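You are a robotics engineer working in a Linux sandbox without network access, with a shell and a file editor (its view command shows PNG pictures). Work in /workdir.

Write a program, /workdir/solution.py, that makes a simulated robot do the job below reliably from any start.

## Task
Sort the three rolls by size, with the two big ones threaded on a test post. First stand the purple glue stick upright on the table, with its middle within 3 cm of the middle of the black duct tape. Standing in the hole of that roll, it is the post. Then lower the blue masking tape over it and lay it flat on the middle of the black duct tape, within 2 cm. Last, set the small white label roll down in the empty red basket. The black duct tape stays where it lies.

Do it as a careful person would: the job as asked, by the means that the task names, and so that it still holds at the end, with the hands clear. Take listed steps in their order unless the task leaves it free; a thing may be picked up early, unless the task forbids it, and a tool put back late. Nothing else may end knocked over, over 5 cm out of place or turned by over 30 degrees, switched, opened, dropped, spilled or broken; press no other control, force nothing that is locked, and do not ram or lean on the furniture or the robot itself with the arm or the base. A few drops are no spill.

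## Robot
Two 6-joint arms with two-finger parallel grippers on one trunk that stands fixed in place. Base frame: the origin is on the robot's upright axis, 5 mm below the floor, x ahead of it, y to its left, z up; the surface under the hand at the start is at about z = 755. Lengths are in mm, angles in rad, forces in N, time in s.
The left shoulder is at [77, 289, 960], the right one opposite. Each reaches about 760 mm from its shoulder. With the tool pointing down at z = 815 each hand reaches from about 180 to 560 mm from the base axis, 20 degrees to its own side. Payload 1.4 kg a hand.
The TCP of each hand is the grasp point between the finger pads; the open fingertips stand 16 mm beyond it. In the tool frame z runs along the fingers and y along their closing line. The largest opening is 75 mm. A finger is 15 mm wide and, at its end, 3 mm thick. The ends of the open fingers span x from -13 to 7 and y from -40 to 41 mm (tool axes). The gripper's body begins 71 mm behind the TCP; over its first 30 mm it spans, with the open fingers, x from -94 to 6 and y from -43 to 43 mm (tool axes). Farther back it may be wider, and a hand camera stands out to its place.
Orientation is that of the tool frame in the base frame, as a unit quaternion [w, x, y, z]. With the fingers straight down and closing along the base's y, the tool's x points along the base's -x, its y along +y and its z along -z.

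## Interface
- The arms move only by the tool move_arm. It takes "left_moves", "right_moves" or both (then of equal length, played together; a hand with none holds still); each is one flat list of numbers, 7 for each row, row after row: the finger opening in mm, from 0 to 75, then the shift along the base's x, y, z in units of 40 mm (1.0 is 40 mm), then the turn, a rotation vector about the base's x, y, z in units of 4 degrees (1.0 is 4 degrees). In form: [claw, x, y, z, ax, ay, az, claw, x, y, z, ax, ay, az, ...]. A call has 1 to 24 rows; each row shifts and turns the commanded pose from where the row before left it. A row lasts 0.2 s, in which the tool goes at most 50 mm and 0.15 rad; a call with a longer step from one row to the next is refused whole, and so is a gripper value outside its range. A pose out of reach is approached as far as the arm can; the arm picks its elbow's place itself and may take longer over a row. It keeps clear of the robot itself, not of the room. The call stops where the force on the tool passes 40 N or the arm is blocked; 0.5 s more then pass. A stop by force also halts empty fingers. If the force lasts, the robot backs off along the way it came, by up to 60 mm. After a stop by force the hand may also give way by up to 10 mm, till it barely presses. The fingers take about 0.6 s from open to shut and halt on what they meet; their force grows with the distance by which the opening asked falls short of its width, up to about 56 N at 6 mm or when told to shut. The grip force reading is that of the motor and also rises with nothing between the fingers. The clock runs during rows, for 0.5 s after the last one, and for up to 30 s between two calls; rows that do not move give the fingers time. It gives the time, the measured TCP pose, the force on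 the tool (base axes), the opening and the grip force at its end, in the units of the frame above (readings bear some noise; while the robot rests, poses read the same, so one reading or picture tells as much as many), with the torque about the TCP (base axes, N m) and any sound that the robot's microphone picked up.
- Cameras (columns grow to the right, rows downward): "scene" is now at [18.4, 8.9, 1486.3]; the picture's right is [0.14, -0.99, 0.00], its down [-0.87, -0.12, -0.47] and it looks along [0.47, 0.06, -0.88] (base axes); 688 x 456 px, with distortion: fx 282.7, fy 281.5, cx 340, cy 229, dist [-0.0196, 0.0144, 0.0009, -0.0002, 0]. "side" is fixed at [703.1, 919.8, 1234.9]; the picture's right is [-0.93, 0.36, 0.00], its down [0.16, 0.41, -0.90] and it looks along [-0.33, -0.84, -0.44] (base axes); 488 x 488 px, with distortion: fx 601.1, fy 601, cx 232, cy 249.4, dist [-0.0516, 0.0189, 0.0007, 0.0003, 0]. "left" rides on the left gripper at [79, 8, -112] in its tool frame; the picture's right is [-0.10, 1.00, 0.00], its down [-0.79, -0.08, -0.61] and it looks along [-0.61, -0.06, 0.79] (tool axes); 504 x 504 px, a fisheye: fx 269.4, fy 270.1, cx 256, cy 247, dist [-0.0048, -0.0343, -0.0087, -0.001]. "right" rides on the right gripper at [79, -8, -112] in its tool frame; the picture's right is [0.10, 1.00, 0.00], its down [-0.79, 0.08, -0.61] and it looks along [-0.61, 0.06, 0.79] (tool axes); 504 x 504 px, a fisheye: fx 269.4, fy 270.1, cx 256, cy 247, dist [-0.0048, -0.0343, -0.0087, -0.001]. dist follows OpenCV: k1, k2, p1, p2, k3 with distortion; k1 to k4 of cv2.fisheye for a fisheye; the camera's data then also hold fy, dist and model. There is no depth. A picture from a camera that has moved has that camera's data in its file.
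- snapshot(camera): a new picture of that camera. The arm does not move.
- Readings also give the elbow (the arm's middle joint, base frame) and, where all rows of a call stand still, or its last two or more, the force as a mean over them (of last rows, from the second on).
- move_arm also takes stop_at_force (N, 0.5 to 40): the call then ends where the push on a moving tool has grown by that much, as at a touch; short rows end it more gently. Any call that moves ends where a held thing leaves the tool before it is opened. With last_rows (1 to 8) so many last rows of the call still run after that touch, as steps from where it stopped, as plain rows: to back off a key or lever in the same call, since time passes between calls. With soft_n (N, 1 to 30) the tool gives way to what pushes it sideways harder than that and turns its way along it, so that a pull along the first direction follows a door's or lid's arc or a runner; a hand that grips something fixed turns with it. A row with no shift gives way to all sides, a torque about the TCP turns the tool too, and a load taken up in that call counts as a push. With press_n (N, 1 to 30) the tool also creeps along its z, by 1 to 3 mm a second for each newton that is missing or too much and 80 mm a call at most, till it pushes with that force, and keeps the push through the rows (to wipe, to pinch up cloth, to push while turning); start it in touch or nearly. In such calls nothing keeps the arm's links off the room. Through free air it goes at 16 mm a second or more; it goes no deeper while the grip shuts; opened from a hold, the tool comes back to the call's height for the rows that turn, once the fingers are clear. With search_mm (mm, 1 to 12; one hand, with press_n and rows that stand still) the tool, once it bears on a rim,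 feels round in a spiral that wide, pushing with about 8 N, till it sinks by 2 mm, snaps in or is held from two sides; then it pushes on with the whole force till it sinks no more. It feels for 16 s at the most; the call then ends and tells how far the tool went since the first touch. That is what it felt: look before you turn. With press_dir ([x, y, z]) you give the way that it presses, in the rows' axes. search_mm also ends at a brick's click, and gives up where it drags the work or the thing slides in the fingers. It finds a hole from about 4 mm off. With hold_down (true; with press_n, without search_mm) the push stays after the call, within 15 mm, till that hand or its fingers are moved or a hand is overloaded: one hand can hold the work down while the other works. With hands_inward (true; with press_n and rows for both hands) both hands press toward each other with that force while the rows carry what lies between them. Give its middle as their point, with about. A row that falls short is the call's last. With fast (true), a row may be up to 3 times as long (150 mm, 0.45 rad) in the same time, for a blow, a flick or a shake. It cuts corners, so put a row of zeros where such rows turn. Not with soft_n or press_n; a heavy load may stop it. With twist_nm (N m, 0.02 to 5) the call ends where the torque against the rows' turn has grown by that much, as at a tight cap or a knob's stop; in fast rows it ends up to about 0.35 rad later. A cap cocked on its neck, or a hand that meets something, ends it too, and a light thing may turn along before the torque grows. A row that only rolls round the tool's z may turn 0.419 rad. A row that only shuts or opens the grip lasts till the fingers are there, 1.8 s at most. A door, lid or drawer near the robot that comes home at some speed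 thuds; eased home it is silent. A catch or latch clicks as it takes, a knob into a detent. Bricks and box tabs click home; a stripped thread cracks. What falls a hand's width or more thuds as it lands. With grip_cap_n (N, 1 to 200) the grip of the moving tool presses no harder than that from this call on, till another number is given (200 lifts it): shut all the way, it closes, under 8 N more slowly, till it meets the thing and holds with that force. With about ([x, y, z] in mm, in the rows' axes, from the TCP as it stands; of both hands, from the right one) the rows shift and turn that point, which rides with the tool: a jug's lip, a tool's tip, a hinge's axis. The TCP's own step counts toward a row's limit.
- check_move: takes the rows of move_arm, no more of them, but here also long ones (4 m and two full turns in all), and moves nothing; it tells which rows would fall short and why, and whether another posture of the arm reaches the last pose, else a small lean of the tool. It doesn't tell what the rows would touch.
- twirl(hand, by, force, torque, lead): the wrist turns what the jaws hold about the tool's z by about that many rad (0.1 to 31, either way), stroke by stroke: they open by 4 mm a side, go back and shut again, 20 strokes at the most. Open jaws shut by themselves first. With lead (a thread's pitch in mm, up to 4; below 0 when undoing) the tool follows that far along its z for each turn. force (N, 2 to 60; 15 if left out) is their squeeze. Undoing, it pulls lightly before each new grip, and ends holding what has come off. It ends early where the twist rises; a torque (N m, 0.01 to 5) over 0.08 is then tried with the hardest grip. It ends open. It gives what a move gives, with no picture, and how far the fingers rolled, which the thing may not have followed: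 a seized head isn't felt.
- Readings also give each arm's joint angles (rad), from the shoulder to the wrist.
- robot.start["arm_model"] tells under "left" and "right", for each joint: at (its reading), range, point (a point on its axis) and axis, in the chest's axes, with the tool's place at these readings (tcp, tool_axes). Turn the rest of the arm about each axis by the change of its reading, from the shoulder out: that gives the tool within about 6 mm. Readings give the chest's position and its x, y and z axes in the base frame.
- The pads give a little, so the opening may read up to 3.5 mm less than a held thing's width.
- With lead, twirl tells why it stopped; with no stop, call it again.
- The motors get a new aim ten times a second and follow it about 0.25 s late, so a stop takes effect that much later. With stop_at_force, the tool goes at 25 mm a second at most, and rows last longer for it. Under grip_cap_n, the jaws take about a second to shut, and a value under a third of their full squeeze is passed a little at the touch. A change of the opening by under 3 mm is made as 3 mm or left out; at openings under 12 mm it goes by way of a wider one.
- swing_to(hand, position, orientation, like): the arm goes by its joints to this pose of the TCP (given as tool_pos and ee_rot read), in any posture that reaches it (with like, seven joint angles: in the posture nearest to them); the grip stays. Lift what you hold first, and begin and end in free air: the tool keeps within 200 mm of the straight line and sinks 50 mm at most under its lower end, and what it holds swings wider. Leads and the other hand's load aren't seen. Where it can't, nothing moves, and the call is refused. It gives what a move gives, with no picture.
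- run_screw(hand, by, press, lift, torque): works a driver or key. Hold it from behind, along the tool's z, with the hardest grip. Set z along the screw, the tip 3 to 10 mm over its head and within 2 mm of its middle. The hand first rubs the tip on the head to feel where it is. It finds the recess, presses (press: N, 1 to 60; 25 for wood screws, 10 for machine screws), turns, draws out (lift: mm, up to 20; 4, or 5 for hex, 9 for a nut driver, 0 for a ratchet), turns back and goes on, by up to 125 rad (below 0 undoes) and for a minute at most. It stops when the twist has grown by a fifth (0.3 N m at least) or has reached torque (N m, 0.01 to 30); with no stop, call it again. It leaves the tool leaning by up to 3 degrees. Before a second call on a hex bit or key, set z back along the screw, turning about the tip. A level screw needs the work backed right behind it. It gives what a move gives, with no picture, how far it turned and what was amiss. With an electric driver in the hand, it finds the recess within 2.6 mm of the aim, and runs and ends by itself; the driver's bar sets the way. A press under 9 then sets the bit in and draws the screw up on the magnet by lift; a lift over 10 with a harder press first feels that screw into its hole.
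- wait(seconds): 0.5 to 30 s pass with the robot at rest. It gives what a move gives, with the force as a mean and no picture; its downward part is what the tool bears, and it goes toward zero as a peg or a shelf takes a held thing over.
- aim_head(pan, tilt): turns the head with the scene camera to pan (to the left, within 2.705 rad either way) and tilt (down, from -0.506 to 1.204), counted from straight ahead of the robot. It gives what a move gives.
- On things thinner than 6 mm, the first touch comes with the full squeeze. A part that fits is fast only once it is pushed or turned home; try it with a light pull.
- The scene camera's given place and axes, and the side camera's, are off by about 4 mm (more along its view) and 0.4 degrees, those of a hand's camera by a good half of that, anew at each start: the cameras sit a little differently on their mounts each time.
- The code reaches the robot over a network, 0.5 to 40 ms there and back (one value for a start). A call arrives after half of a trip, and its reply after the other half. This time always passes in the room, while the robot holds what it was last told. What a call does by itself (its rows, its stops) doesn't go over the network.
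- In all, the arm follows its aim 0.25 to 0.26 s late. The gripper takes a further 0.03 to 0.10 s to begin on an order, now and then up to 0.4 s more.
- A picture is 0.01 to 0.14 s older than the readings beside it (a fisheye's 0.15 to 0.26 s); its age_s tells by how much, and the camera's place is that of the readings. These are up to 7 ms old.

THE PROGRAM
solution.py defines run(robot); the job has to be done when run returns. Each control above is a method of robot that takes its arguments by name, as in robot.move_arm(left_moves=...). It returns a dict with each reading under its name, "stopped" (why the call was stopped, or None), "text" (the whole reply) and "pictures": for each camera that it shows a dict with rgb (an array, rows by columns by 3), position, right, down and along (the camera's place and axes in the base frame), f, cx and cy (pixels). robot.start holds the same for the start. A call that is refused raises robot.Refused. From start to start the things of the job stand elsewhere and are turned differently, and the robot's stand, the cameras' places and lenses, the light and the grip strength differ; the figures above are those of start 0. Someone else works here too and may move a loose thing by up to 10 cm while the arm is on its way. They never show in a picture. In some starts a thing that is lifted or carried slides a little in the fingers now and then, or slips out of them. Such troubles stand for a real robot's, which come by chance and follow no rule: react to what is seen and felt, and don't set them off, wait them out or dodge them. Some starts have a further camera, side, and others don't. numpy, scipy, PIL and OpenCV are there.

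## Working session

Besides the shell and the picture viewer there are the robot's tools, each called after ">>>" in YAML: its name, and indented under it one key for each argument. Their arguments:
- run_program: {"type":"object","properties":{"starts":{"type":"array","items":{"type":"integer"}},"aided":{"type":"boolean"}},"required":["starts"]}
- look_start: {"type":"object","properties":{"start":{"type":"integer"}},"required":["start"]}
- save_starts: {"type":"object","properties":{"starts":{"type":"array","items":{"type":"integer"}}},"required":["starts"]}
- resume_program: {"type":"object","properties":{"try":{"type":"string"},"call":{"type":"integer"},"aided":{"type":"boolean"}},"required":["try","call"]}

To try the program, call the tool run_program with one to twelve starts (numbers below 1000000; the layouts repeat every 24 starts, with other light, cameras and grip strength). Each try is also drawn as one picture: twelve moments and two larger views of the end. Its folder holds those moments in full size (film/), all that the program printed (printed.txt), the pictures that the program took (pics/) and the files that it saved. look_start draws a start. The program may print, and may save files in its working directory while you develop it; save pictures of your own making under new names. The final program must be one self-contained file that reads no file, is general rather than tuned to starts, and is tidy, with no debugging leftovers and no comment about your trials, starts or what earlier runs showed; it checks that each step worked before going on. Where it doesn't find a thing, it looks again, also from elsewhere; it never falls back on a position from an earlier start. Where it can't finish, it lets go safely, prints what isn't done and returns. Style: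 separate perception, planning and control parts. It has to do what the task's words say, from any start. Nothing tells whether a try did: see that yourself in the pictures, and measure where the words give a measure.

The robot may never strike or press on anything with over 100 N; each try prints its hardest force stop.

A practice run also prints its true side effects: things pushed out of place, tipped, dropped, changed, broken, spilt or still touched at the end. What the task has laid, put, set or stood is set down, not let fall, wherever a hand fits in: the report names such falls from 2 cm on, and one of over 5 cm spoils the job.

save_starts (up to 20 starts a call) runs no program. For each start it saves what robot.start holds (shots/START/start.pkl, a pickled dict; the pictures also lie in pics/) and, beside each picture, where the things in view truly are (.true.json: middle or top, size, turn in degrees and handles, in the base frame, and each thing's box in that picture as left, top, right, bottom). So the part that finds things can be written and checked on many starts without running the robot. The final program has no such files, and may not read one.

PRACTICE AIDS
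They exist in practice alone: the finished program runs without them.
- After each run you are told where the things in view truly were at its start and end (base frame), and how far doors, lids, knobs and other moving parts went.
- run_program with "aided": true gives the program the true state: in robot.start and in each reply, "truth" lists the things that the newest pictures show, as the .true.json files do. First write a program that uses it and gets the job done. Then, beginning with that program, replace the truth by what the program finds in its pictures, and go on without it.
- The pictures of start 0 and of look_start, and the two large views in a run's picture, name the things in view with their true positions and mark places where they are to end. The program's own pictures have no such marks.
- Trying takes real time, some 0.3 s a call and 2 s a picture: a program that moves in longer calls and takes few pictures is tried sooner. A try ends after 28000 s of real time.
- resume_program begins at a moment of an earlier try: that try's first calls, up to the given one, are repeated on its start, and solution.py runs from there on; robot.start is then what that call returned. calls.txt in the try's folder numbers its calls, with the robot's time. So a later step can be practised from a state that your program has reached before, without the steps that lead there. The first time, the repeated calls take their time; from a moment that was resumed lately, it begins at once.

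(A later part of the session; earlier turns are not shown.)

```bash
cd /workdir/dev && cat src/10_perception.py
```

```text
# ======================================================================================
# Perception: fit the outlines of the models to pictures
# ======================================================================================

class Lens:
    """Maps between directions in a camera's frame and pixels."""

    def __init__(self, data):
        self.focus = np.array([data["f"], data.get("fy", data["f"])], float)
        self.centre = np.array([data["cx"], data["cy"]], float)
        self.fisheye = data.get("model") == "fisheye"
        self.dist = np.asarray(data.get("dist", np.zeros(5)), float)
        self.widest = (58 if self.fisheye else 62) * DEG

    def project(self, points):
        across = np.maximum(np.hypot(points[..., 0], points[..., 1]), 1e-9)
        angle = np.minimum(np.arctan2(across, points[..., 2]), 75 * DEG)
        if self.fisheye:
            radius = angle * np.polyval(np.r_[self.dist[::-1], 1], angle ** 2)
            return points[..., :2] * (radius / across)[..., None] * self.focus + self.centre
        k1, k2, p1, p2, k3 = self.dist
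        x, y = (points[..., k] * np.tan(angle) / across for k in (0, 1))
        r2 = x * x + y * y
        gain = np.polyval([k3, k2, k1, 1], r2)
        flat = np.stack([x * gain + 2 * p1 * x * y + p2 * (r2 + 2 * x * x),
                         y * gain + 2 * p2 * x * y + p1 * (r2 + 2 * y * y)], -1)
        return flat * self.focus + self.centre


def colour_channels(rgb):
    """The channels BLUE to LIGHT, scaled so that a clear edge is a step of about 1."""
    r, g, b = cv2.split(cv2.GaussianBlur(rgb, (0, 0), 0.8) + 4)
    reddish, bluish = np.log(r / g), np.log(b / g)
    red = ramp(reddish, 0.3, 0.7) * (bluish < 0.2)
    blue = ramp(np.minimum(bluish, -1.5 * reddish), 0.08, 0.28)
    return [blue,
            ramp(np.minimum(bluish, 2 * reddish), 0.08, 0.28),
            cv2.morphologyEx(red, cv2.MORPH_CLOSE, np.ones((7, 7), np.uint8)),
            -np.log(np.maximum(1.5 * r + 0.5 * g - b, 0.5 * g)) / 0.5 - 4 * blue,
            np.log(b) / 0.4,
            np.log(r + g) / 0.4]


def sample(image, pixels):
    """Values of an image at a two-dimensional array of pixels."""
    return cv2.remap(image, pixels.astype(np.float32), None, cv2.INTER_LINEAR,
                     borderMode=cv2.BORDER_REPLICATE)


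class Picture:
    """A picture, the pose of its camera and how far each pixel sees before the robot is in the way."""

    def __init__(self, data, close=False):
        self.close = close      # taken by a hand: good for heights, but less sure of which way is up
        self.lens = Lens(data)
        axes = np.array([data["right"], data["down"], data["along"]], float).T
        self.eye = Pose(np.array(data["position"], float), Rotation.from_matrix(axes).as_matrix())
        self.rgb = cv2.GaussianBlur(np.asarray(data["rgb"], np.float32), (0, 0), 0.6)
        self.channels = colour_channels(self.rgb)
        rim = self.lens.project(np.array([np.sin(self.lens.widest), 0, np.cos(self.lens.widest)]))
        rows, columns = np.indices(self.rgb.shape[:2])
        off_centre = np.hypot(columns - self.lens.centre[0], rows - self.lens.centre[1])
        self.sight = np.where(off_centre < length(rim - self.lens.centre), np.inf, 0)

    def project(self, points):
        return self.lens.project(self.eye.to_local(points))

    def scale(self, point):
        """Pixels per mm at a point."""
        return self.lens.focus[0] / length(point - self.eye.p)

    def block(self, points):
        """Mark what lies behind the convex body around these points as not seen."""
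        if unit(self.eye.to_local(points))[:, 2].max() < np.cos(self.lens.widest):
            return
        hull = cv2.convexHull(np.round(self.project(points)).astype(np.int32))
        mask = cv2.fillConvexPoly(np.zeros(self.sight.shape, np.uint8), hull, 1)
        mask = cv2.polylines(mask, [hull], True, 1, 3) > 0
        self.sight[mask] = np.minimum(self.sight[mask], np.linalg.norm(points - self.eye.p, axis=1).max())

    def block_plate(self):
        ends = line(PLATE[0, 1:2], PLATE[1, 1:2], 40)[:, 0]
        for strip in zip(ends, ends[1:]):
            self.block(np.array(list(product(PLATE[:, 0], strip, PLATE[:, 2]))))

    def shows(self, points, pixels=None):
        """Whether the view reaches as far as the points, at their own pixels or at the given ones."""
        pixels = self.project(points) if pixels is None else pixels
        rows, columns = self.sight.shape
        u, v = np.round(pixels[..., 0]).astype(int), np.round(pixels[..., 1]).astype(int)
        sight = self.sight[v.clip(0, rows - 1), u.clip(0, columns - 1)]
        return ((u > 2) & (v > 2) & (u < columns - 3) & (v < rows - 3)
                & (sight > np.linalg.norm(points - self.eye.p, axis=-1)))

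    def find_patches(self, channel, radius, height, count):
        """Points at a height around which a disc is higher in the channel than its surroundings."""
        cell = max(radius / 8, 3.0)
        grid = np.stack(np.meshgrid(np.arange(150, 900, cell), np.arange(-750, 750, cell), [height]), -1)[:, :, 0]
        pixels = self.project(grid)
        shown = self.shows(grid, pixels).astype(np.float32)
        if shown.sum() < 20:
            return []
        values = sample(self.channels[channel], pixels)
        usual = 0 if channel in (BLUE, PURPLE, RED) else np.median(values[shown > 0])
        values = np.clip(values - usual, -0.3, 1.5) * shown
        half = int(1.4 * radius / cell)
        away = np.hypot(*np.mgrid[-half:half + 1, -half:half + 1]) * cell / radius
        disc, surroundings = away < 1, (away > 1.1) & (away < 1.4)
        contrast = cv2.filter2D(values, -1, disc / disc.sum() - surroundings / surroundings.sum(),
                                borderType=cv2.BORDER_CONSTANT)
        points, least = [], max(0.06, 0.3 * contrast.max())
        while len(points) < count and contrast.max() > least:
            points.append(grid.reshape(-1, 3)[contrast.argmax()])
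            contrast[np.linalg.norm(grid - points[-1], axis=-1) < 1.5 * radius] = 0
        return points

    def find_edges(self, points, normals, channels, reach):
        """Along each normal, the offset of the nearest clear fall of its channel, and how clear it is."""
        steps = int(2 * reach) + 1
        offsets = np.arange(-steps - 4, steps + 5) / 2
        probes = self.project(points)[:, None] + offsets[None, :, None] * normals[:, None]
        profile = np.empty(probes.shape[:2], np.float32)
        for channel in np.unique(channels):
            profile[channels == channel] = sample(self.channels[channel], probes[channels == channel])
        fall = np.clip(profile[:, :-8] - profile[:, 8:], 0, 1)
        sideways = normals[:, None, ::-1] * [1, -1]
        colour = sum(sample(self.rgb, probes + k * sideways) for k in (-1, 0, 1))
        sharp = np.linalg.norm(colour[:, 2:-6] - colour[:, 6:-2], axis=-1)
        offsets = offsets[4:-4]
        nearness = 1 / (1 + (offsets / reach) ** 2)
        peak = np.zeros_like(sharp, bool)
        peak[:, 1:-1] = (sharp[:, 1:-1] >= sharp[:, :-2]) & (sharp[:, 1:-1] > sharp[:, 2:])
        merit = peak * fall * np.sqrt(sharp) * nearness * self.shows(points[:, None], probes[:, 4:-4])
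        each, best = np.arange(len(points)), merit.argmax(1).clip(1, len(offsets) - 2)
        before, at, after = (sharp[each, best + k] for k in (-1, 0, 1))
        between = np.clip((after - before) / np.maximum(2 * (2 * at - before - after), 1e-6), -0.5, 0.5)
        return offsets[best] + between / 2, fall[each, best] * (merit[each, best] > 0)


@dataclass(frozen=True, eq=False)
class Fit:
    """How well a body explains a picture."""
    body: Body
    matched: float        # length in pixels of its outline that lies on edges
    shown: float          # length in pixels of its outline that is not hidden
    whole: float
    spread: np.ndarray    # covariance of its shift and its turn

    @property
    def quality(self):
        return self.matched / max(self.shown, 1)

    @property
    def share(self):
        return self.shown / max(self.whole, 1)

    @property
    def merit(self):
        return self.matched - 0.5 * (self.shown - self.matched)


def unhidden(points, eye, bodies):
    """Which points show from eye past the bodies."""
    clear = np.ones(len(points), bool)
    rays = unit(eye - points)
    for body in bodies:
        size = body.shape.size
        nearest = np.einsum("ij,ij->i", body.pose.p - points, rays)
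        close = np.linalg.norm(points + nearest[:, None] * rays - body.pose.p, axis=1) < size
        if close.any():
            reach = np.clip(nearest[close, None] + np.linspace(-size, size, 25), 3, length(eye - points[0]))
            probes = points[close, None] + reach[..., None] * rays[close, None]
            clear[close] &= body.distance(probes).min(1) > 0.5
    return clear


def fit_outline(picture, guess, shift_doubt, turn_doubt, reach=12.0, others=()):
    """Move a guessed body until its outline lies on the picture's edges.

    The doubts say how far off the guess may be, along and about each axis. Edges are first sought
    within reach (mm), then ever more narrowly. The other bodies may hide parts of it.
    """
    prior = np.diag(1 / np.r_[np.broadcast_to(shift_doubt, 3), np.broadcast_to(turn_doubt, 3)] ** 2)
    shape, pose = guess.shape, guess.pose
    scale = picture.scale(pose.p)
    for width in [*np.geomspace(np.clip(reach * scale, 3, 30), 2, 6), 2, 2]:
        outline = shape.outline(pose.to_local(picture.eye.p), 3 / scale)
        points = pose.to_base(outline.points)
        pixels = picture.project(points)
        slopes = np.stack([picture.project(points + d) - pixels for d in np.eye(3) / 10], -1) * 10
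        steps = np.einsum("nij,nj->ni", slopes, outline.steps @ pose.R.T)
        normals = unit(steps[:, ::-1] * [1, -1])
        normals *= np.sign(np.einsum("ni,nij,nj->n", normals, slopes, outline.outward @ pose.R.T))[:, None]
        spans = np.linalg.norm(steps, axis=1)
        shown = spans * (picture.shows(points, pixels) & unhidden(points, picture.eye.p, others))
        misses, clarity = picture.find_edges(points, normals, outline.channels, width)
        pulls = np.einsum("ni,nij->nj", normals, slopes)
        pulls = np.hstack([pulls, np.cross(points - pose.p, pulls)])
        moved = np.r_[pose.p - guess.pose.p, turn_vector(pose.R @ guess.pose.R.T)]
        step = np.zeros(6)
        for tolerance in (width, width / 2, width / 3, width / 3):
            weights = shown / 3 * ramp(clarity, 0.1, 0.6) / (1 + ((misses - pulls @ step) / tolerance) ** 2) ** 2
            firmness = pulls.T @ (weights[:, None] * pulls) + prior * (width / 2) ** 2
            step = np.linalg.solve(firmness, pulls.T @ (weights * misses) - prior @ moved * (width / 2) ** 2)
        pose = Pose(pose.p + step[:3], turn(step[3:]) @ pose.R)
    matched = shown * ((clarity > 0.2) & (np.abs(misses - pulls @ step) < 1.2))
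    return Fit(Body(shape, pose), *([matched, shown, spans] @ outline.worth), np.linalg.inv(firmness))
```

```bash
cd /workdir/dev && cat src/20_world.py
```

```text
def at_rest(body):
    """The body with the slight tilt of its fit taken out, and a roll's axis pointing up."""
    position, R = body.pose.p, body.pose.R
    if body.shape is BASKET:
        return Body(BASKET, Pose(position, turn_onto(R[:, 2], UP) @ R))
    axis = -R[:, 2] if body.shape.reversible and R[2, 2] < 0 else R[:, 2]
    if angle_between(axis, UP) < (14 if body.shape is STICK else 9) * DEG:
        axis = UP
    return Body(body.shape, Pose.along(position, axis))


def is_upright(body):
    return at_rest(body).pose.tilt < 1e-3


def refit(picture, guess, others, reach=15.0):
    """Fit a thing that rests somewhere near the guess."""
    if guess.pose.tilt > 1e-3:
        doubts = (20, 20, 10 if picture.close else 5), 15 * DEG
    elif picture.close:
        doubts = (20, 20, 10), (3 * DEG, 3 * DEG, 5 * DEG)
    else:
        doubts = (40, 40, 2), (0.5 * DEG, 0.5 * DEG, 20 * DEG)
    return fit_outline(picture, guess, *doubts, reach, others)


def search(picture, shape, table, others):
    """Batches of fits of a shape anywhere in the picture, the likelier postures first."""
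    channel, radius, offset = shape.patch
    patches = picture.find_patches(channel, radius, table + shape.height / 2, 3)
    for tilt, foot in shape.postures:
        fits = []
        orientations = shape.orientations(tilt)
        nudges = [0 * UP, *(0.7 * radius * heading(around(5)))] if len(orientations) == 1 else [0 * UP]
        for patch, nudge, R in product(patches, nudges, orientations):
            ray, axis = patch + nudge - picture.eye.p, R[:, 2]
            drop = table + foot + shape.depth(axis) + offset * axis[2] - picture.eye.p[2]
            if drop < -20:
                guess = Body(shape, Pose(picture.eye.p + ray * drop / ray[2] - offset * axis, R))
                fits.append(refit(picture, guess, others, reach=max(12, radius / 2.5)))
        fits.sort(key=lambda fit: -fit.merit)
        yield [refit(picture, at_rest(fit.body), others) for fit in fits[:2]]


def is_sure(fit):
    return fit.quality > (0.72 if fit.body.shape is STICK else 0.8) and fit.share > 0.3


def is_borne(body, table, others):
    """Whether a body could rest so: square on the table, or against another one."""
    if abs(body.foot - table) < 28 and (is_upright(body) or abs(body.pose.axis[2]) < 0.25):
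        return True
    if body.shape in (BASKET, DUCT):
        return False
    points = body.pose.to_base(body.shape.surface())
    return any(other.distance(points).min() < 12 for other in others)


def is_near(body, expected, distance):
    return (expected is not None and is_upright(body) == is_upright(expected)
            and length((body.pose.p - expected.pose.p) * (1, 1, 0.6)) < distance)


def credit(fit, expected):
    """Above zero for a fit that is to be believed. Surprises take better evidence, most so for colourless rolls."""
    upright, colourless = is_upright(fit.body), fit.body.shape in (DUCT, LABEL)
    if is_near(fit.body, expected, 32):
        needed = 0.45 + 3 * max(0.2 - fit.share, 0)
    else:
        needed = (0.65 if colourless else 0.5) + max(0.5 - fit.share, 0) * (2 if colourless else 1)
    return fit.quality - needed - (0 if upright else 0.1)


def locate(picture, shape, expected, table, others, anywhere):
    """The best fit of a thing near where it is expected or, if so told, anywhere; None if none is credible."""
    batches = [[refit(picture, expected, others, reach) for reach in (6, 18)] if expected else []]
    fits = []
    for batch in chain(batches, search(picture, shape, table, others) if anywhere else []):
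        fits += [fit for fit in batch if credit(fit, expected) > 0 and is_borne(fit.body, table, others)]
        fits.sort(key=lambda fit: -credit(fit, expected))
        if fits and (is_sure(fits[0]) or shape is STICK and is_near(fits[0].body, expected, 4 if picture.close else 20)):
            break
    return fits[0] if fits else None


def share_in_view(picture, body, others):
    points = body.pose.to_base(body.shape.outline(body.pose.to_local(picture.eye.p), 8).points)
    return np.mean(picture.shows(points) & unhidden(points, picture.eye.p, others))


def covers(upper, lower):
    """Whether a ring lies so close over another that the edges of the lower one can't be trusted."""
    return upper.shape is MASKING and upper.pose.offset_from(lower.pose)[0] < 35 and abs(upper.foot - lower.top) < 25


def fit_held(picture, load, tool, others):
    """Fit a held thing, which may have slid or swung between the fingers; None if it doesn't show."""
    held = load.carried(tool)
    fits = []
    for swing, slide in product((0, 20, -20, 45, -45), (0, 15)):
        pose = held.pose.turned(turn(swing * DEG * tool.R[:, 1]), tool.p).shifted(-slide * UP)
        fits.append(fit_outline(picture, Body(load.shape, pose), 6, 6 * DEG, 8, others))
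        if is_sure(fits[-1]):
            break
    best = max(fits, key=lambda fit: fit.merit)
    return best if best.quality > 0.45 else None


def measure_lean(fits):
    """The twist that would stand the upright things in the fits straight, and its doubt."""
    total, weight = np.zeros(3), 1e-6
    for fit in fits:
        if is_upright(fit.body) and is_sure(fit) and fit.body.shape is not BASKET:
            floor = (2.5 if fit.body.shape is STICK else 0.4) * DEG
            trust = 1 / (2 * (fit.spread[3, 3] + fit.spread[4, 4]) + floor ** 2)
            total, weight = total + trust * np.cross(fit.body.pose.axis, UP), weight + trust
    return total / weight, weight ** -0.5


class World:
    """Where the table and the things are, as the camera that looked last sees them."""

    def __init__(self):
        self.table = 755.0      # its rough height, until a hand's camera measures it
        self.things = {}
        self.camera = None

    def without(self, shape):
        return [body for body in self.things.values() if body.shape is not shape]

    def find(self, picture, wanted, held=()):
        """Fits of the things that the picture shows, and the shapes that are gone from their places."""
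        fits, gone = {}, set()
        for shape in sorted(THINGS, key=lambda shape: shape is DUCT):
            if any(body.shape is shape for body in held):
                continue
            expected = self.things.get(shape)
            others = [fits[b.shape].body if b.shape in fits else b for b in self.without(shape)] + list(held)
            if shape is DUCT and expected and any(covers(other, expected) for other in others):
                continue
            in_view = expected is not None and share_in_view(picture, expected, others) > 0.55
            if shape not in wanted and not (in_view and shape is not BASKET and picture.scale(expected.pose.p) > 0.7):
                continue
            fit = locate(picture, shape, expected, self.table, others, shape is not BASKET or not picture.close)
            if fit:
                fits[shape] = fit
            elif in_view:
                gone.add(shape)
        return fits, gone

    def update(self, camera, fits):
        """Take in new fits. Cameras disagree a little, so unseen things follow their nearest seen neighbour."""
        seen = {shape: at_rest(fit.body) for shape, fit in fits.items()}
        on_table = [s for s, body in seen.items() if abs(body.foot - self.table) < 30 and s is not BASKET]
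        rise = 0.0
        if on_table and camera != "scene":
            weights = [1 / (fits[s].spread[2, 2] + 0.5) ** 2 for s in on_table] + [0.01]
            rise = np.average([seen[s].foot - self.table for s in on_table] + [0], weights=weights)
        anchors = [body for shape, body in self.things.items()
                   if camera != self.camera and shape in seen and is_near(seen[shape], body, 32)]
        for shape, body in self.things.items():
            shift = rise * UP
            anchor = min(anchors, key=lambda other: length(other.pose.p - body.pose.p), default=None)
            if anchor and length(anchor.pose.p - body.pose.p) < 180:
                shift = shift + (seen[anchor.shape].pose.p - anchor.pose.p) * (1, 1, 0)
            self.things[shape] = Body(shape, body.pose.shifted(shift))
        self.things.update(seen)
        self.table, self.camera = self.table + rise, camera
```

```bash
cd /workdir/dev && cat src/30_planning.py
```

```text
# ======================================================================================
# Planning: grasps, places and the ways between them
# ======================================================================================

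class Setback(Exception):
    """A step did not go as planned; the job looks again and goes on from what it finds."""


@dataclass(frozen=True)
class Grasp:
    """A way to hold a thing, with the fingers closing square to its axis."""
    pitch: float            # degrees by which the fingers slant against its axis
    level: float            # height of the pads over its foot
    wall: int = 0           # +1 or -1 to hold a ring by the wall on one side, 0 to span the whole thing
    cost: float = 0.0
    pad: tuple = (-3.0, 0.0, 4.0)

    def tool(self, shape):
        """The tool's pose in the thing's frame."""
        R = turn(-self.pitch * DEG * LEFT) @ FINGERS_DOWN
        point = self.wall * (shape.radius + shape.bore) / 2 * LEFT + (self.level - shape.height / 2) * UP
        return Pose(point - R @ self.pad, R)


@dataclass(frozen=True)
class Handling:
    """How the fingers deal with a thing."""
    width: float            # of what lies between them
    opening: float          # to take it
    release: float          # opening to let it go
    squeeze: float          # N
    precision: float        # how well they must be lined up before they go down around it
    grasps: tuple


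FINGERTIP = (0.0, 0.0, 9.0)
HANDLING = {
    STICK: Handling(24, 60, 48, 25, 3.0, (
        *(Grasp(pitch, 70, cost=abs(pitch - 15) / 60) for pitch in (0, 10, 20, 30, 40)),
        *(Grasp(pitch, 72, cost=1, pad=FINGERTIP) for pitch in (-50, -42, -20, 50, 60, 70)))),
    MASKING: Handling(19, 46, 31, 56, 3.5, tuple(
        Grasp(pitch, 18.5, wall, cost=abs(pitch - 15) / 40) for pitch in (-15, 0, 10, 20, 30, 40)
        for wall in (1, -1))),
    LABEL: Handling(68, 75, 75, 35, 1.6, (
        *(Grasp(pitch, level, cost=abs(pitch - 15) / 100 + (level - 34) / 25)
          for pitch in (0, 10, 20, 28, 36, 44) for level in (34, 44)),
        *(Grasp(pitch, 34, cost=1) for pitch in (-45, -35, 55, 65)))),
}
SPINS = Pose(np.zeros((24, 3)), turn(around(24)[:, None] * UP))
VIEW_RISE = 75.0        # the hand first looks at a thing from this far above its grasp


@dataclass(frozen=True, eq=False)
class Goal:
    """Where a thing may be stood."""
    spots: np.ndarray       # places for the middle of its foot
    costs: np.ndarray
    rise: float             # it comes straight down on them from this high


def room(world, ignored, points):
    """For each row of points, its least distance to each obstacle but the table: an array of obstacles by rows."""
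    posts = [Body(ARM_FOOT, Pose(np.array([60, y, 930.0]))) for y in (300, -300)]
    bodies = world.without(ignored) + posts
    gaps = np.full((len(bodies) + 1, *points.shape[:2]), 50.0, np.float32)
    for gap, body in zip(gaps, bodies):
        near = points[..., 2] < body.top + 40
        for k in 0, 1:
            near &= np.abs(points[..., k] - body.pose.p[k]) < body.shape.size + 40
        gap[near] = body.distance(points[near])
    near = points[..., 0] < PLATE[1, 0] + 40
    gaps[-1][near] = box_distance(*np.maximum(PLATE[0] - points[near], points[near] - PLATE[1]).T)
    return gaps.min(-1)


def crowding(gaps):
    """The cost of coming this near to things."""
    return (3 * np.maximum(1 - gaps / 32, 0) ** 2).sum(0)


def stance_costs(kinematics, world, shape, tools, opening, rise):
    """The cost of each tool pose and of the way straight up from it; infinite where it can't be taken."""
    ways = tools[:, None].shifted(line(0 * UP, rise * UP, 22))
    slack = kinematics.slack(ways).min(1)
    costs = np.where(slack > 1.5 * DEG, 1.5 * np.maximum(1 - slack / (16 * DEG), 0) ** 2, np.inf)
    costs += 0.2 * (kinematics.joints(tools)[:, 4:] ** 2) @ (2, 0.3)
    hand = Hand(opening).surface()
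    heights = tools.to_base(hand)[..., 2] - world.table
    costs[heights.min(1) < -3] = np.inf
    fine = np.flatnonzero(np.isfinite(costs))
    if len(fine):
        points = ways[fine].to_base(hand[hand[:, 2] <= 0]).reshape(len(fine), -1, 3)
        gaps = np.vstack([room(world, shape, points), heights[fine][:, hand[:, 2] < -30].min(1)])
        costs[fine] += np.where(gaps.min(0) > 2, crowding(gaps), np.inf)
    return costs


def cheapest(tools, costs, previous):
    """The tool pose that costs least, with its cost; it keeps to a previous choice unless another is much better."""
    if previous is not None:
        distance, angle = tools.offset_from(previous)
        change = distance / 4 + angle / (5 * DEG)
        costs = costs + np.minimum(3 * (change - change.min()), 2)
    return tools[costs.argmin()], costs.min()


def plan_pick(kinematics, world, shape, grasp, previous=None):
    pose = world.things[shape].pose
    ends = [pose] + [Pose.along(pose.p, -pose.axis)] * bool(shape.reversible and pose.tilt > 60 * DEG)
    tools = Pose.chain([end @ SPINS @ grasp.tool(shape) for end in ends])
    costs = stance_costs(kinematics, world, shape, tools, HANDLING[shape].opening, VIEW_RISE)
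    slant = np.abs(tools.R[:, 2, 1])
    costs[(slant > 0.2) | (tools.axis[:, 2] > -0.5)] = np.inf
    return cheapest(tools, costs + 5 * slant, previous)


def plan_place(kinematics, world, load, goal, previous=None):
    shape = load.shape
    stood = SPINS.shifted(shape.height / 2 * UP) @ load.pose.inverse()
    tools = Pose.chain([stood.shifted(spot) for spot in goal.spots])
    costs = stance_costs(kinematics, world, shape, tools, HANDLING[shape].release, goal.rise)
    return cheapest(tools, costs + np.repeat(goal.costs, len(SPINS)), previous)


def plan_transfer(arms, world, shape, goal):
    """The arm and the grasp that suit both where a thing is and its goal; None if there are none."""
    picks = [(grasp.cost + plan_pick(arm.kinematics, world, shape, grasp)[1], arm, grasp)
             for arm, grasp in product(arms, HANDLING[shape].grasps)]
    best, least = None, np.inf
    for cost, arm, grasp in sorted(picks, key=lambda pick: pick[0]):
        if cost < least:
            cost += plan_place(arm.kinematics, world, Body(shape, grasp.tool(shape).inverse()), goal)[1]
            if cost < least:
                best, least = (arm, grasp), cost
    return best


def plan_lift(world, load, tool, rise):
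    """The way up with a thing just taken; it is first drawn out from under anything that overhangs it."""
    points = load.pose.to_base(load.shape.surface())
    draws = [0 * UP, *(reach * out for reach in (25, 50, 80) for out in heading(around(8)))]
    ways = [tool.shifted(np.vstack([np.linspace(0 * UP, draw + 8 * UP, 6),
                                    np.linspace(draw + 8 * UP, draw + 120 * UP, 12)])) for draw in draws]
    gaps = room(world, load.shape, np.stack([way.to_base(points).reshape(-1, 3) for way in ways]))
    costs = np.maximum(10 - gaps, 0).sum(0) + np.linalg.norm(draws, axis=1) / 12
    way = ways[costs.argmin()]
    return way[way.p[:, 2] < tool.p[2] + rise + 5]


def plan_way(kinematics, world, start, end, opening, load):
    """The way between two poses: straight up, round by the joints clear of everything, and straight down."""
    points = Hand(opening).surface()
    if load:
        points = np.vstack([points, load.pose.to_base(load.shape.surface())])
    least_slack = min(kinematics.slack(start), kinematics.slack(end), DEG) - 1e-3
    best, least = None, np.inf
    for up, down, arch in sorted(product((0, 30, 60, 95, 135), (0, 30, 70), (0, 40, 90, 150)), key=sum):
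        detour = (up + down + 1.2 * arch) / 600
        if detour > least:
            continue
        first, last = start.shifted(up * UP), end.shifted(down * UP)
        if min(kinematics.slack(first), kinematics.slack(last)) < least_slack:
            continue
        share = np.linspace(0, 1, len(first.line_to(last, 12)) + arch // 6)[:, None]
        joints = (1 - share) * kinematics.joints(first) + share * kinematics.joints(last)
        joints[:, 1:2] -= np.sin(np.pi * share) * arch / 420
        sweep = kinematics.tool(joints)
        swept = sweep.to_base(points).reshape(1, -1, 3)
        gaps = np.vstack([room(world, load and load.shape, swept), [swept[..., 2].min() - world.table]])
        way = Pose.chain([start.line_to(first, 12), sweep, last.line_to(end, 12)])
        scrape = -room(world, load and load.shape, way.to_base(points).reshape(1, -1, 3)).min()
        cost = detour + crowding(gaps)[0] + max(scrape, 0)
        if cost < least:
            best, least = way, cost
    return best


def post_goal(world):
    """For the stick: on the table in the middle of the duct tape."""
    middle = world.things[DUCT].pose.p
    return Goal(np.array([middle - DUCT.height / 2 * UP]), np.zeros(1), DUCT.height + 28)


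def stack_goal(world):
    """For the masking tape: on the duct tape, or a little aside to leave the inner finger room at the post."""
    duct, post = world.things[DUCT].pose.p, world.things[STICK].pose.p
    aside = (post - duct) * (0.4, 0.4, 0) + np.vstack([0 * UP, 5 * heading(around(8))])
    costs = (np.linalg.norm(aside, axis=1) / 14) ** 2
    return Goal(duct + DUCT.height / 2 * UP + aside, costs, STICK.height - DUCT.height + 28)


def basket_goal(world):
    """For the label roll: on the basket's floor, away from its walls."""
    reach = BASKET.core + BASKET.foot - LABEL.radius - 16
    spots = np.array([(x * reach[0], y * reach[1], BASKET.floor - BASKET.height / 2)
                      for x in (-1, -0.85, -0.45, 0, 0.45, 0.85, 1) for y in (-1, -0.8, 0, 0.8, 1)])
    costs = crowding(-BASKET.beyond_floor(spots)[None] - LABEL.radius)
    return Goal(world.things[BASKET].pose.to_base(spots), costs, BASKET.height + 32)


def free_goal(world, shape):
    """For a thing that is in the way or has to be taken anew: a free place on the table in front of the robot."""
    spots = np.array(list(product(range(280, 480, 45), range(-240, 241, 60), [world.table])))
    gaps = room(world, shape, spots[:, None] + line(10 * UP, 100 * UP, 30)
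                .repeat(12, 0) + np.tile(shape.size * heading(around(12)), (5, 1)))
    inside = world.things[BASKET].shape.beyond_floor(world.things[BASKET].pose.to_local(spots)) < 0
    costs = crowding(gaps - 12) + np.linalg.norm(spots[:, :2] - (360, 0), axis=1) / 300
    return Goal(spots, np.where(inside | (gaps.min(0) < 15), np.inf, costs), 60)
```

```bash
cd /workdir/dev && cat src/40_control.py src/50_job.py src/90_dev.py
```

```text
# ======================================================================================
# Control: move one arm, work its fingers, take pictures with its camera
# ======================================================================================

class Arm:
    ROW_SHIFT, ROW_TURN, ROWS_PER_CALL = 40.0, 4 * DEG, 24      # the units and the limit of move_arm

    def __init__(self, robot, side):
        self.robot, self.side, self.reply = robot, side, robot.start
        self.kinematics = Kinematics(np.add(robot.start["arm_model"][side]["point"][0],
                                            robot.start["chest position"]))
        self.claw = self.width
        self.load = None        # the held thing, in the tool frame
        outward = np.sign(self.kinematics.foot[1])
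        self.rest = Pose(np.array([250, 450 * outward, 990]), turn(20 * DEG * outward * UP) @ FINGERS_DOWN)
        self.stated_mount, self.mount = self.calibrate(Picture(robot.start["pictures"][side]))

    def calibrate(self, picture):
        """The camera's pose in the tool frame, as stated and as the sight of the fingers shows it."""
        picture.eye = self.pose.inverse() @ picture.eye
        fingers = fit_outline(picture, Body(Hand(self.width), Pose(np.zeros(3))), 2.5, 0.15 * DEG, reach=7)
        return picture.eye, fingers.body.pose.inverse() @ picture.eye if fingers.quality > 0.5 else picture.eye

    @property
    def width(self):
        return self.reply[self.side + "_grip_width"]

    @property
    def pose(self):
        R = Rotation.from_quat(np.roll(self.reply[self.side + "_ee_rot"], -1)).as_matrix()
        return self.kinematics.leaned(Pose(np.array(self.reply[self.side + "_tool_pos"], float), R))

    def parts(self):
        """Points on each convex part of the whole arm."""
        joints = (self.kinematics.foot + Kinematics.SHOULDER_HEIGHT * UP, self.reply[self.side + "_elbow"],
                  self.pose.to_base(Kinematics.WRIST - Kinematics.WRIST_LINK * UP))
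        ball = 50 * unit(box_points((-1, -1, -1), (1, 1, 1), 1.5))
        links = [np.vstack([ball + start, ball + end]) for start, end in zip(joints, joints[1:])]
        return links + [self.pose.to_base(part) for part in Hand(self.width).parts()]

    def take_picture(self):
        """A picture from the hand's camera, and the tool's pose at that moment."""
        picture = Picture(self.robot.snapshot(camera=self.side)["pictures"][self.side], close=True)
        tool = self.kinematics.leaned(picture.eye @ self.stated_mount.inverse())
        picture.eye = tool @ self.mount
        picture.block_plate()
        for part in Hand(self.width).parts()[:-2]:
            picture.block(tool.to_base(part))
        return picture, tool

    def send(self, steps, **options):
        """Play rows, given as a shift and a rotation vector each."""
        rows = [[self.claw, *(step[:3] / self.ROW_SHIFT), *(step[3:] / self.ROW_TURN)] for step in steps]
        for first in range(0, len(rows), self.ROWS_PER_CALL):
            moves = np.ravel(rows[first:first + self.ROWS_PER_CALL]).tolist()
            self.reply = self.robot.move_arm(**{self.side + "_moves": moves}, **options)
            if self.load and self.width < 0.4 * HANDLING[self.load.shape].width:
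                lost, self.load = self.load, None
                raise Setback(f"the {lost.shape.name} slipped out of the fingers")
            if self.reply["stopped"]:
                raise Setback(f"the {self.side} arm was stopped: {self.reply['stopped']}")

    def follow(self, way, pace):
        """Make the motion of a way, at about pace mm a row, starting and ending gently."""
        steps = np.hstack([np.diff(way.p, axis=0), turn_vector(way.R[1:] @ np.swapaxes(way.R[:-1], 1, 2))])
        sizes = np.maximum(np.linalg.norm(steps[:, :3], axis=1), 280 * np.linalg.norm(steps[:, 3:], axis=1))
        progress, made = np.cumsum([0, *sizes + 1e-6]), np.cumsum([np.zeros(6), *steps], axis=0)
        speeds = np.ones(int(progress[-1] / pace) + 1)
        if len(speeds) > 1:
            speeds = np.r_[0.4, speeds, 0.4]
        marks = np.cumsum([0, *speeds]) / speeds.sum() * progress[-1]
        self.send(np.diff([np.interp(marks, progress, column) for column in made.T]).T)

    def move(self, target, pace=14):
        self.follow(self.pose.line_to(target, 50), pace)

    def settle(self, target, tolerance):
        """Go straight to a pose, then make up for what friction leaves short."""
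        self.move(target)
        for _ in range(4):
            before = self.pose.p
            miss = target.p - before
            miss[2] -= np.clip(miss[2], 0, 3)       # turning back up would only stir the joints' friction
            if length(miss * (1, 1, 0.5)) < tolerance:
                return
            self.move(Pose(before + 0.7 * miss, target.R))
            if miss[2] < -8 and before[2] - self.pose.p[2] < -0.2 * miss[2]:
                self.move(self.pose.shifted(30 * UP))
                raise Setback(f"something is under the {self.side} hand")

    def touch_down(self, target):
        """Lower the load in small steps toward the target, until something bears it."""
        step, lag = 2.5, 0.0
        while self.pose.p[2] > target.p[2] - 12:
            before = self.pose.p[2]
            aside = np.clip(0.6 * (target.p - self.pose.p), -1.5, 1.5) * (1, 1, 0)
            self.move(self.pose.shifted(aside - step * UP))
            lag = max(0.0, lag + 0.8 * step - (before - self.pose.p[2]))
            early = self.pose.p[2] - target.p[2]
            if lag > np.clip(2 + early, 2.5, 9):
                if early > 11:
                    self.move(self.pose.shifted(30 * UP))
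                    raise Setback(f"something is under the {self.load.shape.name}")
                return

    def set_fingers(self, opening, **options):
        self.claw = opening
        self.send(np.zeros((3, 6)), **options)

    def grip(self, body):
        handling = HANDLING[body.shape]
        self.set_fingers(0, grip_cap_n=handling.squeeze)
        if abs(self.width - handling.width) > 7:
            self.set_fingers(handling.opening)
            raise Setback(f"the fingers did not close on the {body.shape.name} as they should")
        self.load = body.carried(self.pose.inverse())

    def release(self):
        """Open the fingers; return where the load is left."""
        body, self.load = self.load.carried(self.pose), None
        self.set_fingers(HANDLING[body.shape].release)
        return body


# ======================================================================================
# The job
# ======================================================================================

def off_middle(world, shape):
    return world.things[shape].pose.offset_from(world.things[DUCT].pose)[0]


def post_stands(world):
    if not {STICK, DUCT} <= world.things.keys():
        return False
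    stick = world.things[STICK]
    threaded = MASKING in world.things and off_middle(world, MASKING) < 20
    return (is_upright(stick) and abs(stick.foot - world.table) < 20
            and off_middle(world, STICK) < (27 if threaded else 16))


def tape_is_threaded(world):
    if not {MASKING, DUCT} <= world.things.keys():
        return False
    tape = world.things[MASKING]
    return is_upright(tape) and abs(tape.foot - world.things[DUCT].top) < 15 and off_middle(world, MASKING) < 16


def label_is_in_basket(world):
    if not {LABEL, BASKET} <= world.things.keys():
        return False
    label, basket = world.things[LABEL], world.things[BASKET]
    return BASKET.beyond_floor(basket.pose.to_local(label.pose.p)) < -10 and label.foot < world.table + 30


@dataclass(frozen=True)
class Step:
    words: str
    shape: object           # what is moved
    marks: tuple            # what its goal depends on
    goal: object            # world -> Goal
    is_done: object         # world -> bool


STEPS = (
    Step("stand the glue stick in the duct tape", STICK, (DUCT,), post_goal, post_stands),
    Step("lay the masking tape over the post", MASKING, (DUCT, STICK), stack_goal, tape_is_threaded),
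    Step("set the label roll in the basket", LABEL, (BASKET,), basket_goal, label_is_in_basket),
)


def set_aside(shape):
    return Step(f"set the {shape.name} on a free place", shape, (),
                lambda world: free_goal(world, shape), lambda world: False)


class Job:
    ATTEMPTS = 16

    def __init__(self, robot):
        self.robot = robot
        self.arms = [Arm(robot, side) for side in ("left", "right")]
        self.world = World()

    def look(self, arm, wanted):
        """Bring the world, the arm's lean and its load up to date with its camera; return what was seen."""
        picture, tool = arm.take_picture()
        if arm.load:
            fit = fit_held(picture, arm.load, tool, self.world.without(arm.load.shape))
            arm.load = fit.body.carried(tool.inverse()) if fit else arm.load
        fits, _ = self.world.find(picture, wanted, [arm.load.carried(tool)] if arm.load else [])
        twist = arm.kinematics.learn_lean(tool, *measure_lean(fits.values()))
        self.world.update(arm.side, {shape: replace(fit, body=Body(shape, fit.body.pose.turned(twist, tool.p)))
                                     for shape, fit in fits.items()})
        return fits.keys()

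    def survey(self):
        """Move the arms out of the way and look the table over with the head's camera."""
        for arm in self.arms:
            if length(arm.pose.p - arm.rest.p) > 30:
                self.travel(arm, arm.rest)
        picture = Picture(self.robot.snapshot(camera="scene")["pictures"]["scene"])
        picture.block_plate()
        for part in chain(*(arm.parts() for arm in self.arms)):
            picture.block(part)
        fits, gone = self.world.find(picture, THINGS, [arm.load.carried(arm.pose) for arm in self.arms if arm.load])
        self.world.update("scene", fits)
        for shape in gone:
            del self.world.things[shape]

    def seek(self, shapes):
        """Look for missing things with the hands' cameras, from several places over the table."""
        views = product(self.arms, ((-0.9, 330), (-0.35, 440), (0.3, 400), (0, 260), (1.0, 300)))
        for arm, (bearing, reach) in views:
            missing = set(shapes) - self.world.things.keys()
            if missing and not arm.load:
                bearing *= np.sign(arm.kinematics.foot[1])
                position = arm.kinematics.foot + reach * heading(bearing) + (self.world.table + 190) * UP
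                self.travel(arm, Pose(position, turn(bearing * UP) @ turn(-12 * DEG * LEFT) @ FINGERS_DOWN))
                self.look(arm, missing)
        missing = [shape.name for shape in shapes if shape not in self.world.things]
        if missing:
            raise Setback("not found: " + ", ".join(missing))

    def travel(self, arm, target):
        """Take an arm to a pose, clear of everything and with the other arm at rest."""
        for other in self.arms:
            if other is not arm and target is not arm.rest and length(other.pose.p - other.rest.p) > 30:
                self.travel(other, other.rest)
        way = plan_way(arm.kinematics, self.world, arm.pose, target, arm.width, arm.load)
        arm.follow(way, 22 if arm.load else 34)

    def line_up(self, arm, plan, wanted, stages, is_needless=lambda: False):
        """Come down over a planned pose in stages of (height, tolerance), looking and planning anew at each.

        plan(previous) gives the pose and its cost; the first of the wanted things has to be seen.
        Return the pose, or None if a look shows that the step is needless.
        """
        def replan(previous):
            pose, cost = plan(previous)
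            if not np.isfinite(cost):
                raise Setback("there is no room or reach for the hand")
            return pose

        target, stage, tries = replan(None), 0, 0
        for _ in range(14):
            height, tolerance = stages[stage]
            distance, angle = arm.pose.offset_from(target)
            if stage == 0 and (distance > 25 or angle > 12 * DEG):
                self.travel(arm, target.shifted(height * UP))
            arm.settle(target.shifted(height * UP), min(0.7 * tolerance, 6))
            seen = self.look(arm, wanted)
            if stage == 0 and wanted and wanted[0] not in seen:
                raise Setback(f"the {wanted[0].name} is not where it was")
            if is_needless():
                return None
            target = replan(target)
            distance, angle = arm.pose.offset_from(target)
            if distance < tolerance * (1 + 0.3 * tries) and angle < (2 + tolerance / 3 + tries) * DEG:
                stage, tries = stage + 1, 0
                if stage == len(stages):
                    return target
            elif stage > 0 and (distance > 14 or angle > 12 * DEG):
                arm.move(arm.pose.shifted((stages[0][0] - height) * UP))
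                stage, tries = 0, 0
            else:
                tries += 1
        raise Setback("the hand could not be lined up")

    def pick(self, arm, grasp, step):
        """Take the step's thing and lift it a little, unless a close look shows that it is already in place."""
        world, shape, handling = self.world, step.shape, HANDLING[step.shape]
        clear = world.things[shape].top - plan_pick(arm.kinematics, world, shape, grasp)[0].p[2] + 27
        arm.claw = handling.opening
        stages = (VIEW_RISE, 20), (clear, handling.precision), (0, 4)
        if self.line_up(arm, lambda previous: plan_pick(arm.kinematics, world, shape, grasp, previous),
                        (shape, *step.marks), stages, lambda: step.is_done(world)) is None:
            return
        body = world.things[shape]
        if shape.reversible and (arm.pose @ grasp.tool(shape).inverse()).axis @ body.pose.axis < 0:
            body = Body(shape, Pose.along(body.pose.p, -body.pose.axis))
        arm.grip(body)
        del world.things[shape]
        arm.follow(plan_lift(world, arm.load, arm.pose, 40), 12)
        self.look(arm, step.marks)

    def place(self, arm, step):
        """Stand the arm's load at the step's goal, let go, draw back and look at the result."""
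        world, shape = self.world, arm.load.shape
        rise = step.goal(world).rise
        target = self.line_up(
            arm, lambda previous: plan_place(arm.kinematics, world, arm.load, step.goal(world), previous),
            step.marks, ((rise, 7), (12, 3.5)))
        arm.touch_down(target)
        world.things[shape] = at_rest(arm.release())
        arm.move(arm.pose.shifted(min(rise, VIEW_RISE) * UP), pace=12)
        self.look(arm, (shape, *step.marks))

    def carry_out(self, step):
        world = self.world
        holder = next((arm for arm in self.arms if arm.load), None)
        if holder is None:
            self.seek((step.shape, *step.marks))
            if step.shape is STICK and MASKING in world.things and world.things[MASKING].top > world.table + 45 \
                    and off_middle(world, MASKING) < 100:
                step = set_aside(MASKING)
            choice = plan_transfer(self.arms, world, step.shape, step.goal(world))
            if choice is None:
                step = set_aside(step.shape)
                choice = plan_transfer(self.arms, world, step.shape, step.goal(world))
            if choice is None:
                raise Setback(f"no hand can take the {step.shape.name}")
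            holder = choice[0]
            self.pick(*choice, step)
        if holder.load:
            self.seek(step.marks)
            if holder.load.shape is not step.shape or not np.isfinite(
                    plan_place(holder.kinematics, world, holder.load, step.goal(world))[1]):
                step = set_aside(holder.load.shape)
            self.place(holder, step)

    def undone(self):
        return [step for step in STEPS if not step.is_done(self.world)]

    def run(self):
        self.robot.aim_head(pan=0.0, tilt=1.0)
        for _ in range(self.ATTEMPTS):
            try:
                self.survey()
                if not self.undone():
                    print("The job is done.")
                    return
                self.carry_out(self.undone()[0])
            except (Setback, self.robot.Refused) as trouble:
                print(f"Setback: {trouble}.")
        print("Not done: " + "; ".join(step.words for step in self.undone()) + ".")


def run(robot):
    Job(robot).run()


# ---------------- development logging (not part of the final program) ----------------
import pickle, time, traceback, sys
np.set_printoptions(precision=1, suppress=True, linewidth=220)
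_LOG = []; _LAST = {}
_NAMES = {'glue stick': STICK, 'masking tape': MASKING, 'duct tape': DUCT, 'spare label roll': LABEL, 'spare basket': BASKET}
def _b(b): return (b.shape.name, b.pose.p, b.pose.R)
def _v(v): return '[' + ' '.join('%.1f' % x for x in v) + ']'
class _Robot:
    def __init__(s, r): s.r = r; s.start = r.start; s.Refused = r.Refused; s.n = 0
    def __getattr__(s, name):
        def call(**k):
            out = getattr(s.r, name)(**k); s.n += 1; _LAST['n'] = s.n
            if name == 'snapshot': _LAST['pic'] = out['pictures'][k['camera']]; _LAST['truth'] = out.get('truth'); _LAST['cam'] = k['camera']
            for key in out:
                if 'reach' in key or 'sound' in key: print('      !!', s.n, key, str(out[key])[:200])
            return out
        return call
_find = World.find
def _wfind(self, picture, wanted, held=()):
    t = time.process_time(); before = [_b(b) for b in self.things.values()]
    fits, gone = _find(self, picture, wanted, held)
    _LOG.append(dict(n=_LAST['n'], cam=_LAST['cam'], pic=_LAST['pic'], truth=_LAST['truth'], eye=(picture.eye.p, picture.eye.R), sight=cv2.imencode('.png', picture.sight.clip(0, 60000).astype(np.uint16))[1], table=self.table, before=before,
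                     wanted=[s.name for s in wanted], held=[_b(b) for b in held], fits=[(*_b(f.body), f.quality, f.share) for f in fits.values()], heldin=_LAST.pop('heldin', None)))
    T = {_NAMES[t['name']]: t for t in _LAST['truth'] or [] if t['name'] in _NAMES and 'centre' in t}
    print('  look %d call %d %s table %.1f %.1fs' % (len(_LOG) - 1, _LAST['n'], _LAST['cam'], self.table, time.process_time() - t), 'GONE ' + str([s.name for s in gone]) if gone else '', 'UNSEEN ' + str([s.name for s in wanted if s not in fits]) if any(s not in fits for s in wanted) else '')
    for s, b, f in [(s, f.body, f) for s, f in fits.items()] + [(b.shape, b, _LAST.get('hf')) for b in held]:
        print('      %-6s' % s.name[:6], _v(b.pose.p), 'ax', _v(b.pose.axis[:2] / DEG), 'q%.2f s%.2f' % (f.quality, f.share) if f else 'NOFIT', '' if s in fits else 'held', ('true', T[s]['centre'], T[s]['tilt']) if s in T else '')
    return fits, gone
World.find = _wfind
_fh = fit_held
def fit_held(picture, load, tool, others):
    _LAST['heldin'] = (_b(load), tool.p, tool.R)
    f = _LAST['hf'] = _fh(picture, load, tool, others)
    if f: b = f.body.carried(tool.inverse()); print('   in hand', _v(b.pose.p), _v(b.pose.axis / DEG), 'change %.1f mm %.1f deg' % (length(b.pose.p - load.pose.p), angle_between(b.pose.axis, load.pose.axis) / DEG))
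    return f
_follow = Arm.follow
def _wfollow(self, way, pace):
    try: _follow(self, way, pace)
    finally: print('    %s %-10s call %d to' % (self.side[0], sys._getframe(2).f_code.co_name, _LAST['n']), _v(way[-1].p), 'by', _v(way[-1].p - way[0].p), 'err', _v(self.pose.p - way[-1].p), _v(turn_vector(self.pose.R @ way[-1].R.T) / DEG), 'F', self.reply[self.side + '_force'], 'w', self.width, 'lean', _v(self.kinematics.lean[:2] / DEG))
Arm.follow = _wfollow
def _tell(cls, name, text):
    old = getattr(cls, name)
    def new(self, *a, **k):
        print(name.upper(), text(self, *a)); return old(self, *a, **k)
    setattr(cls, name, new)
_tell(Job, 'pick', lambda s, arm, g, step: (arm.side, g, step.words))
_tell(Job, 'place', lambda s, arm, step: (arm.side, step.words, arm.width, arm.reply[arm.side + '_grasp_force']))
_tell(Arm, 'release', lambda s: s.side); _tell(Arm, 'grip', lambda s, b: s.side)
def run(robot):
    try:
        job = Job(_Robot(robot))
        for a in job.arms: print('mount', a.side, _v(a.mount.p - a.stated_mount.p))
        globals().get('_before', lambda j: None)(job)
        job.run()
    except Exception: print('CRASH', traceback.format_exc())
    finally:
        print('calls', _LAST.get('n'), 'looks', len(_LOG), 'cpu %.0f' % time.process_time()); pickle.dump(_LOG, open('log.pkl', 'wb'))
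```

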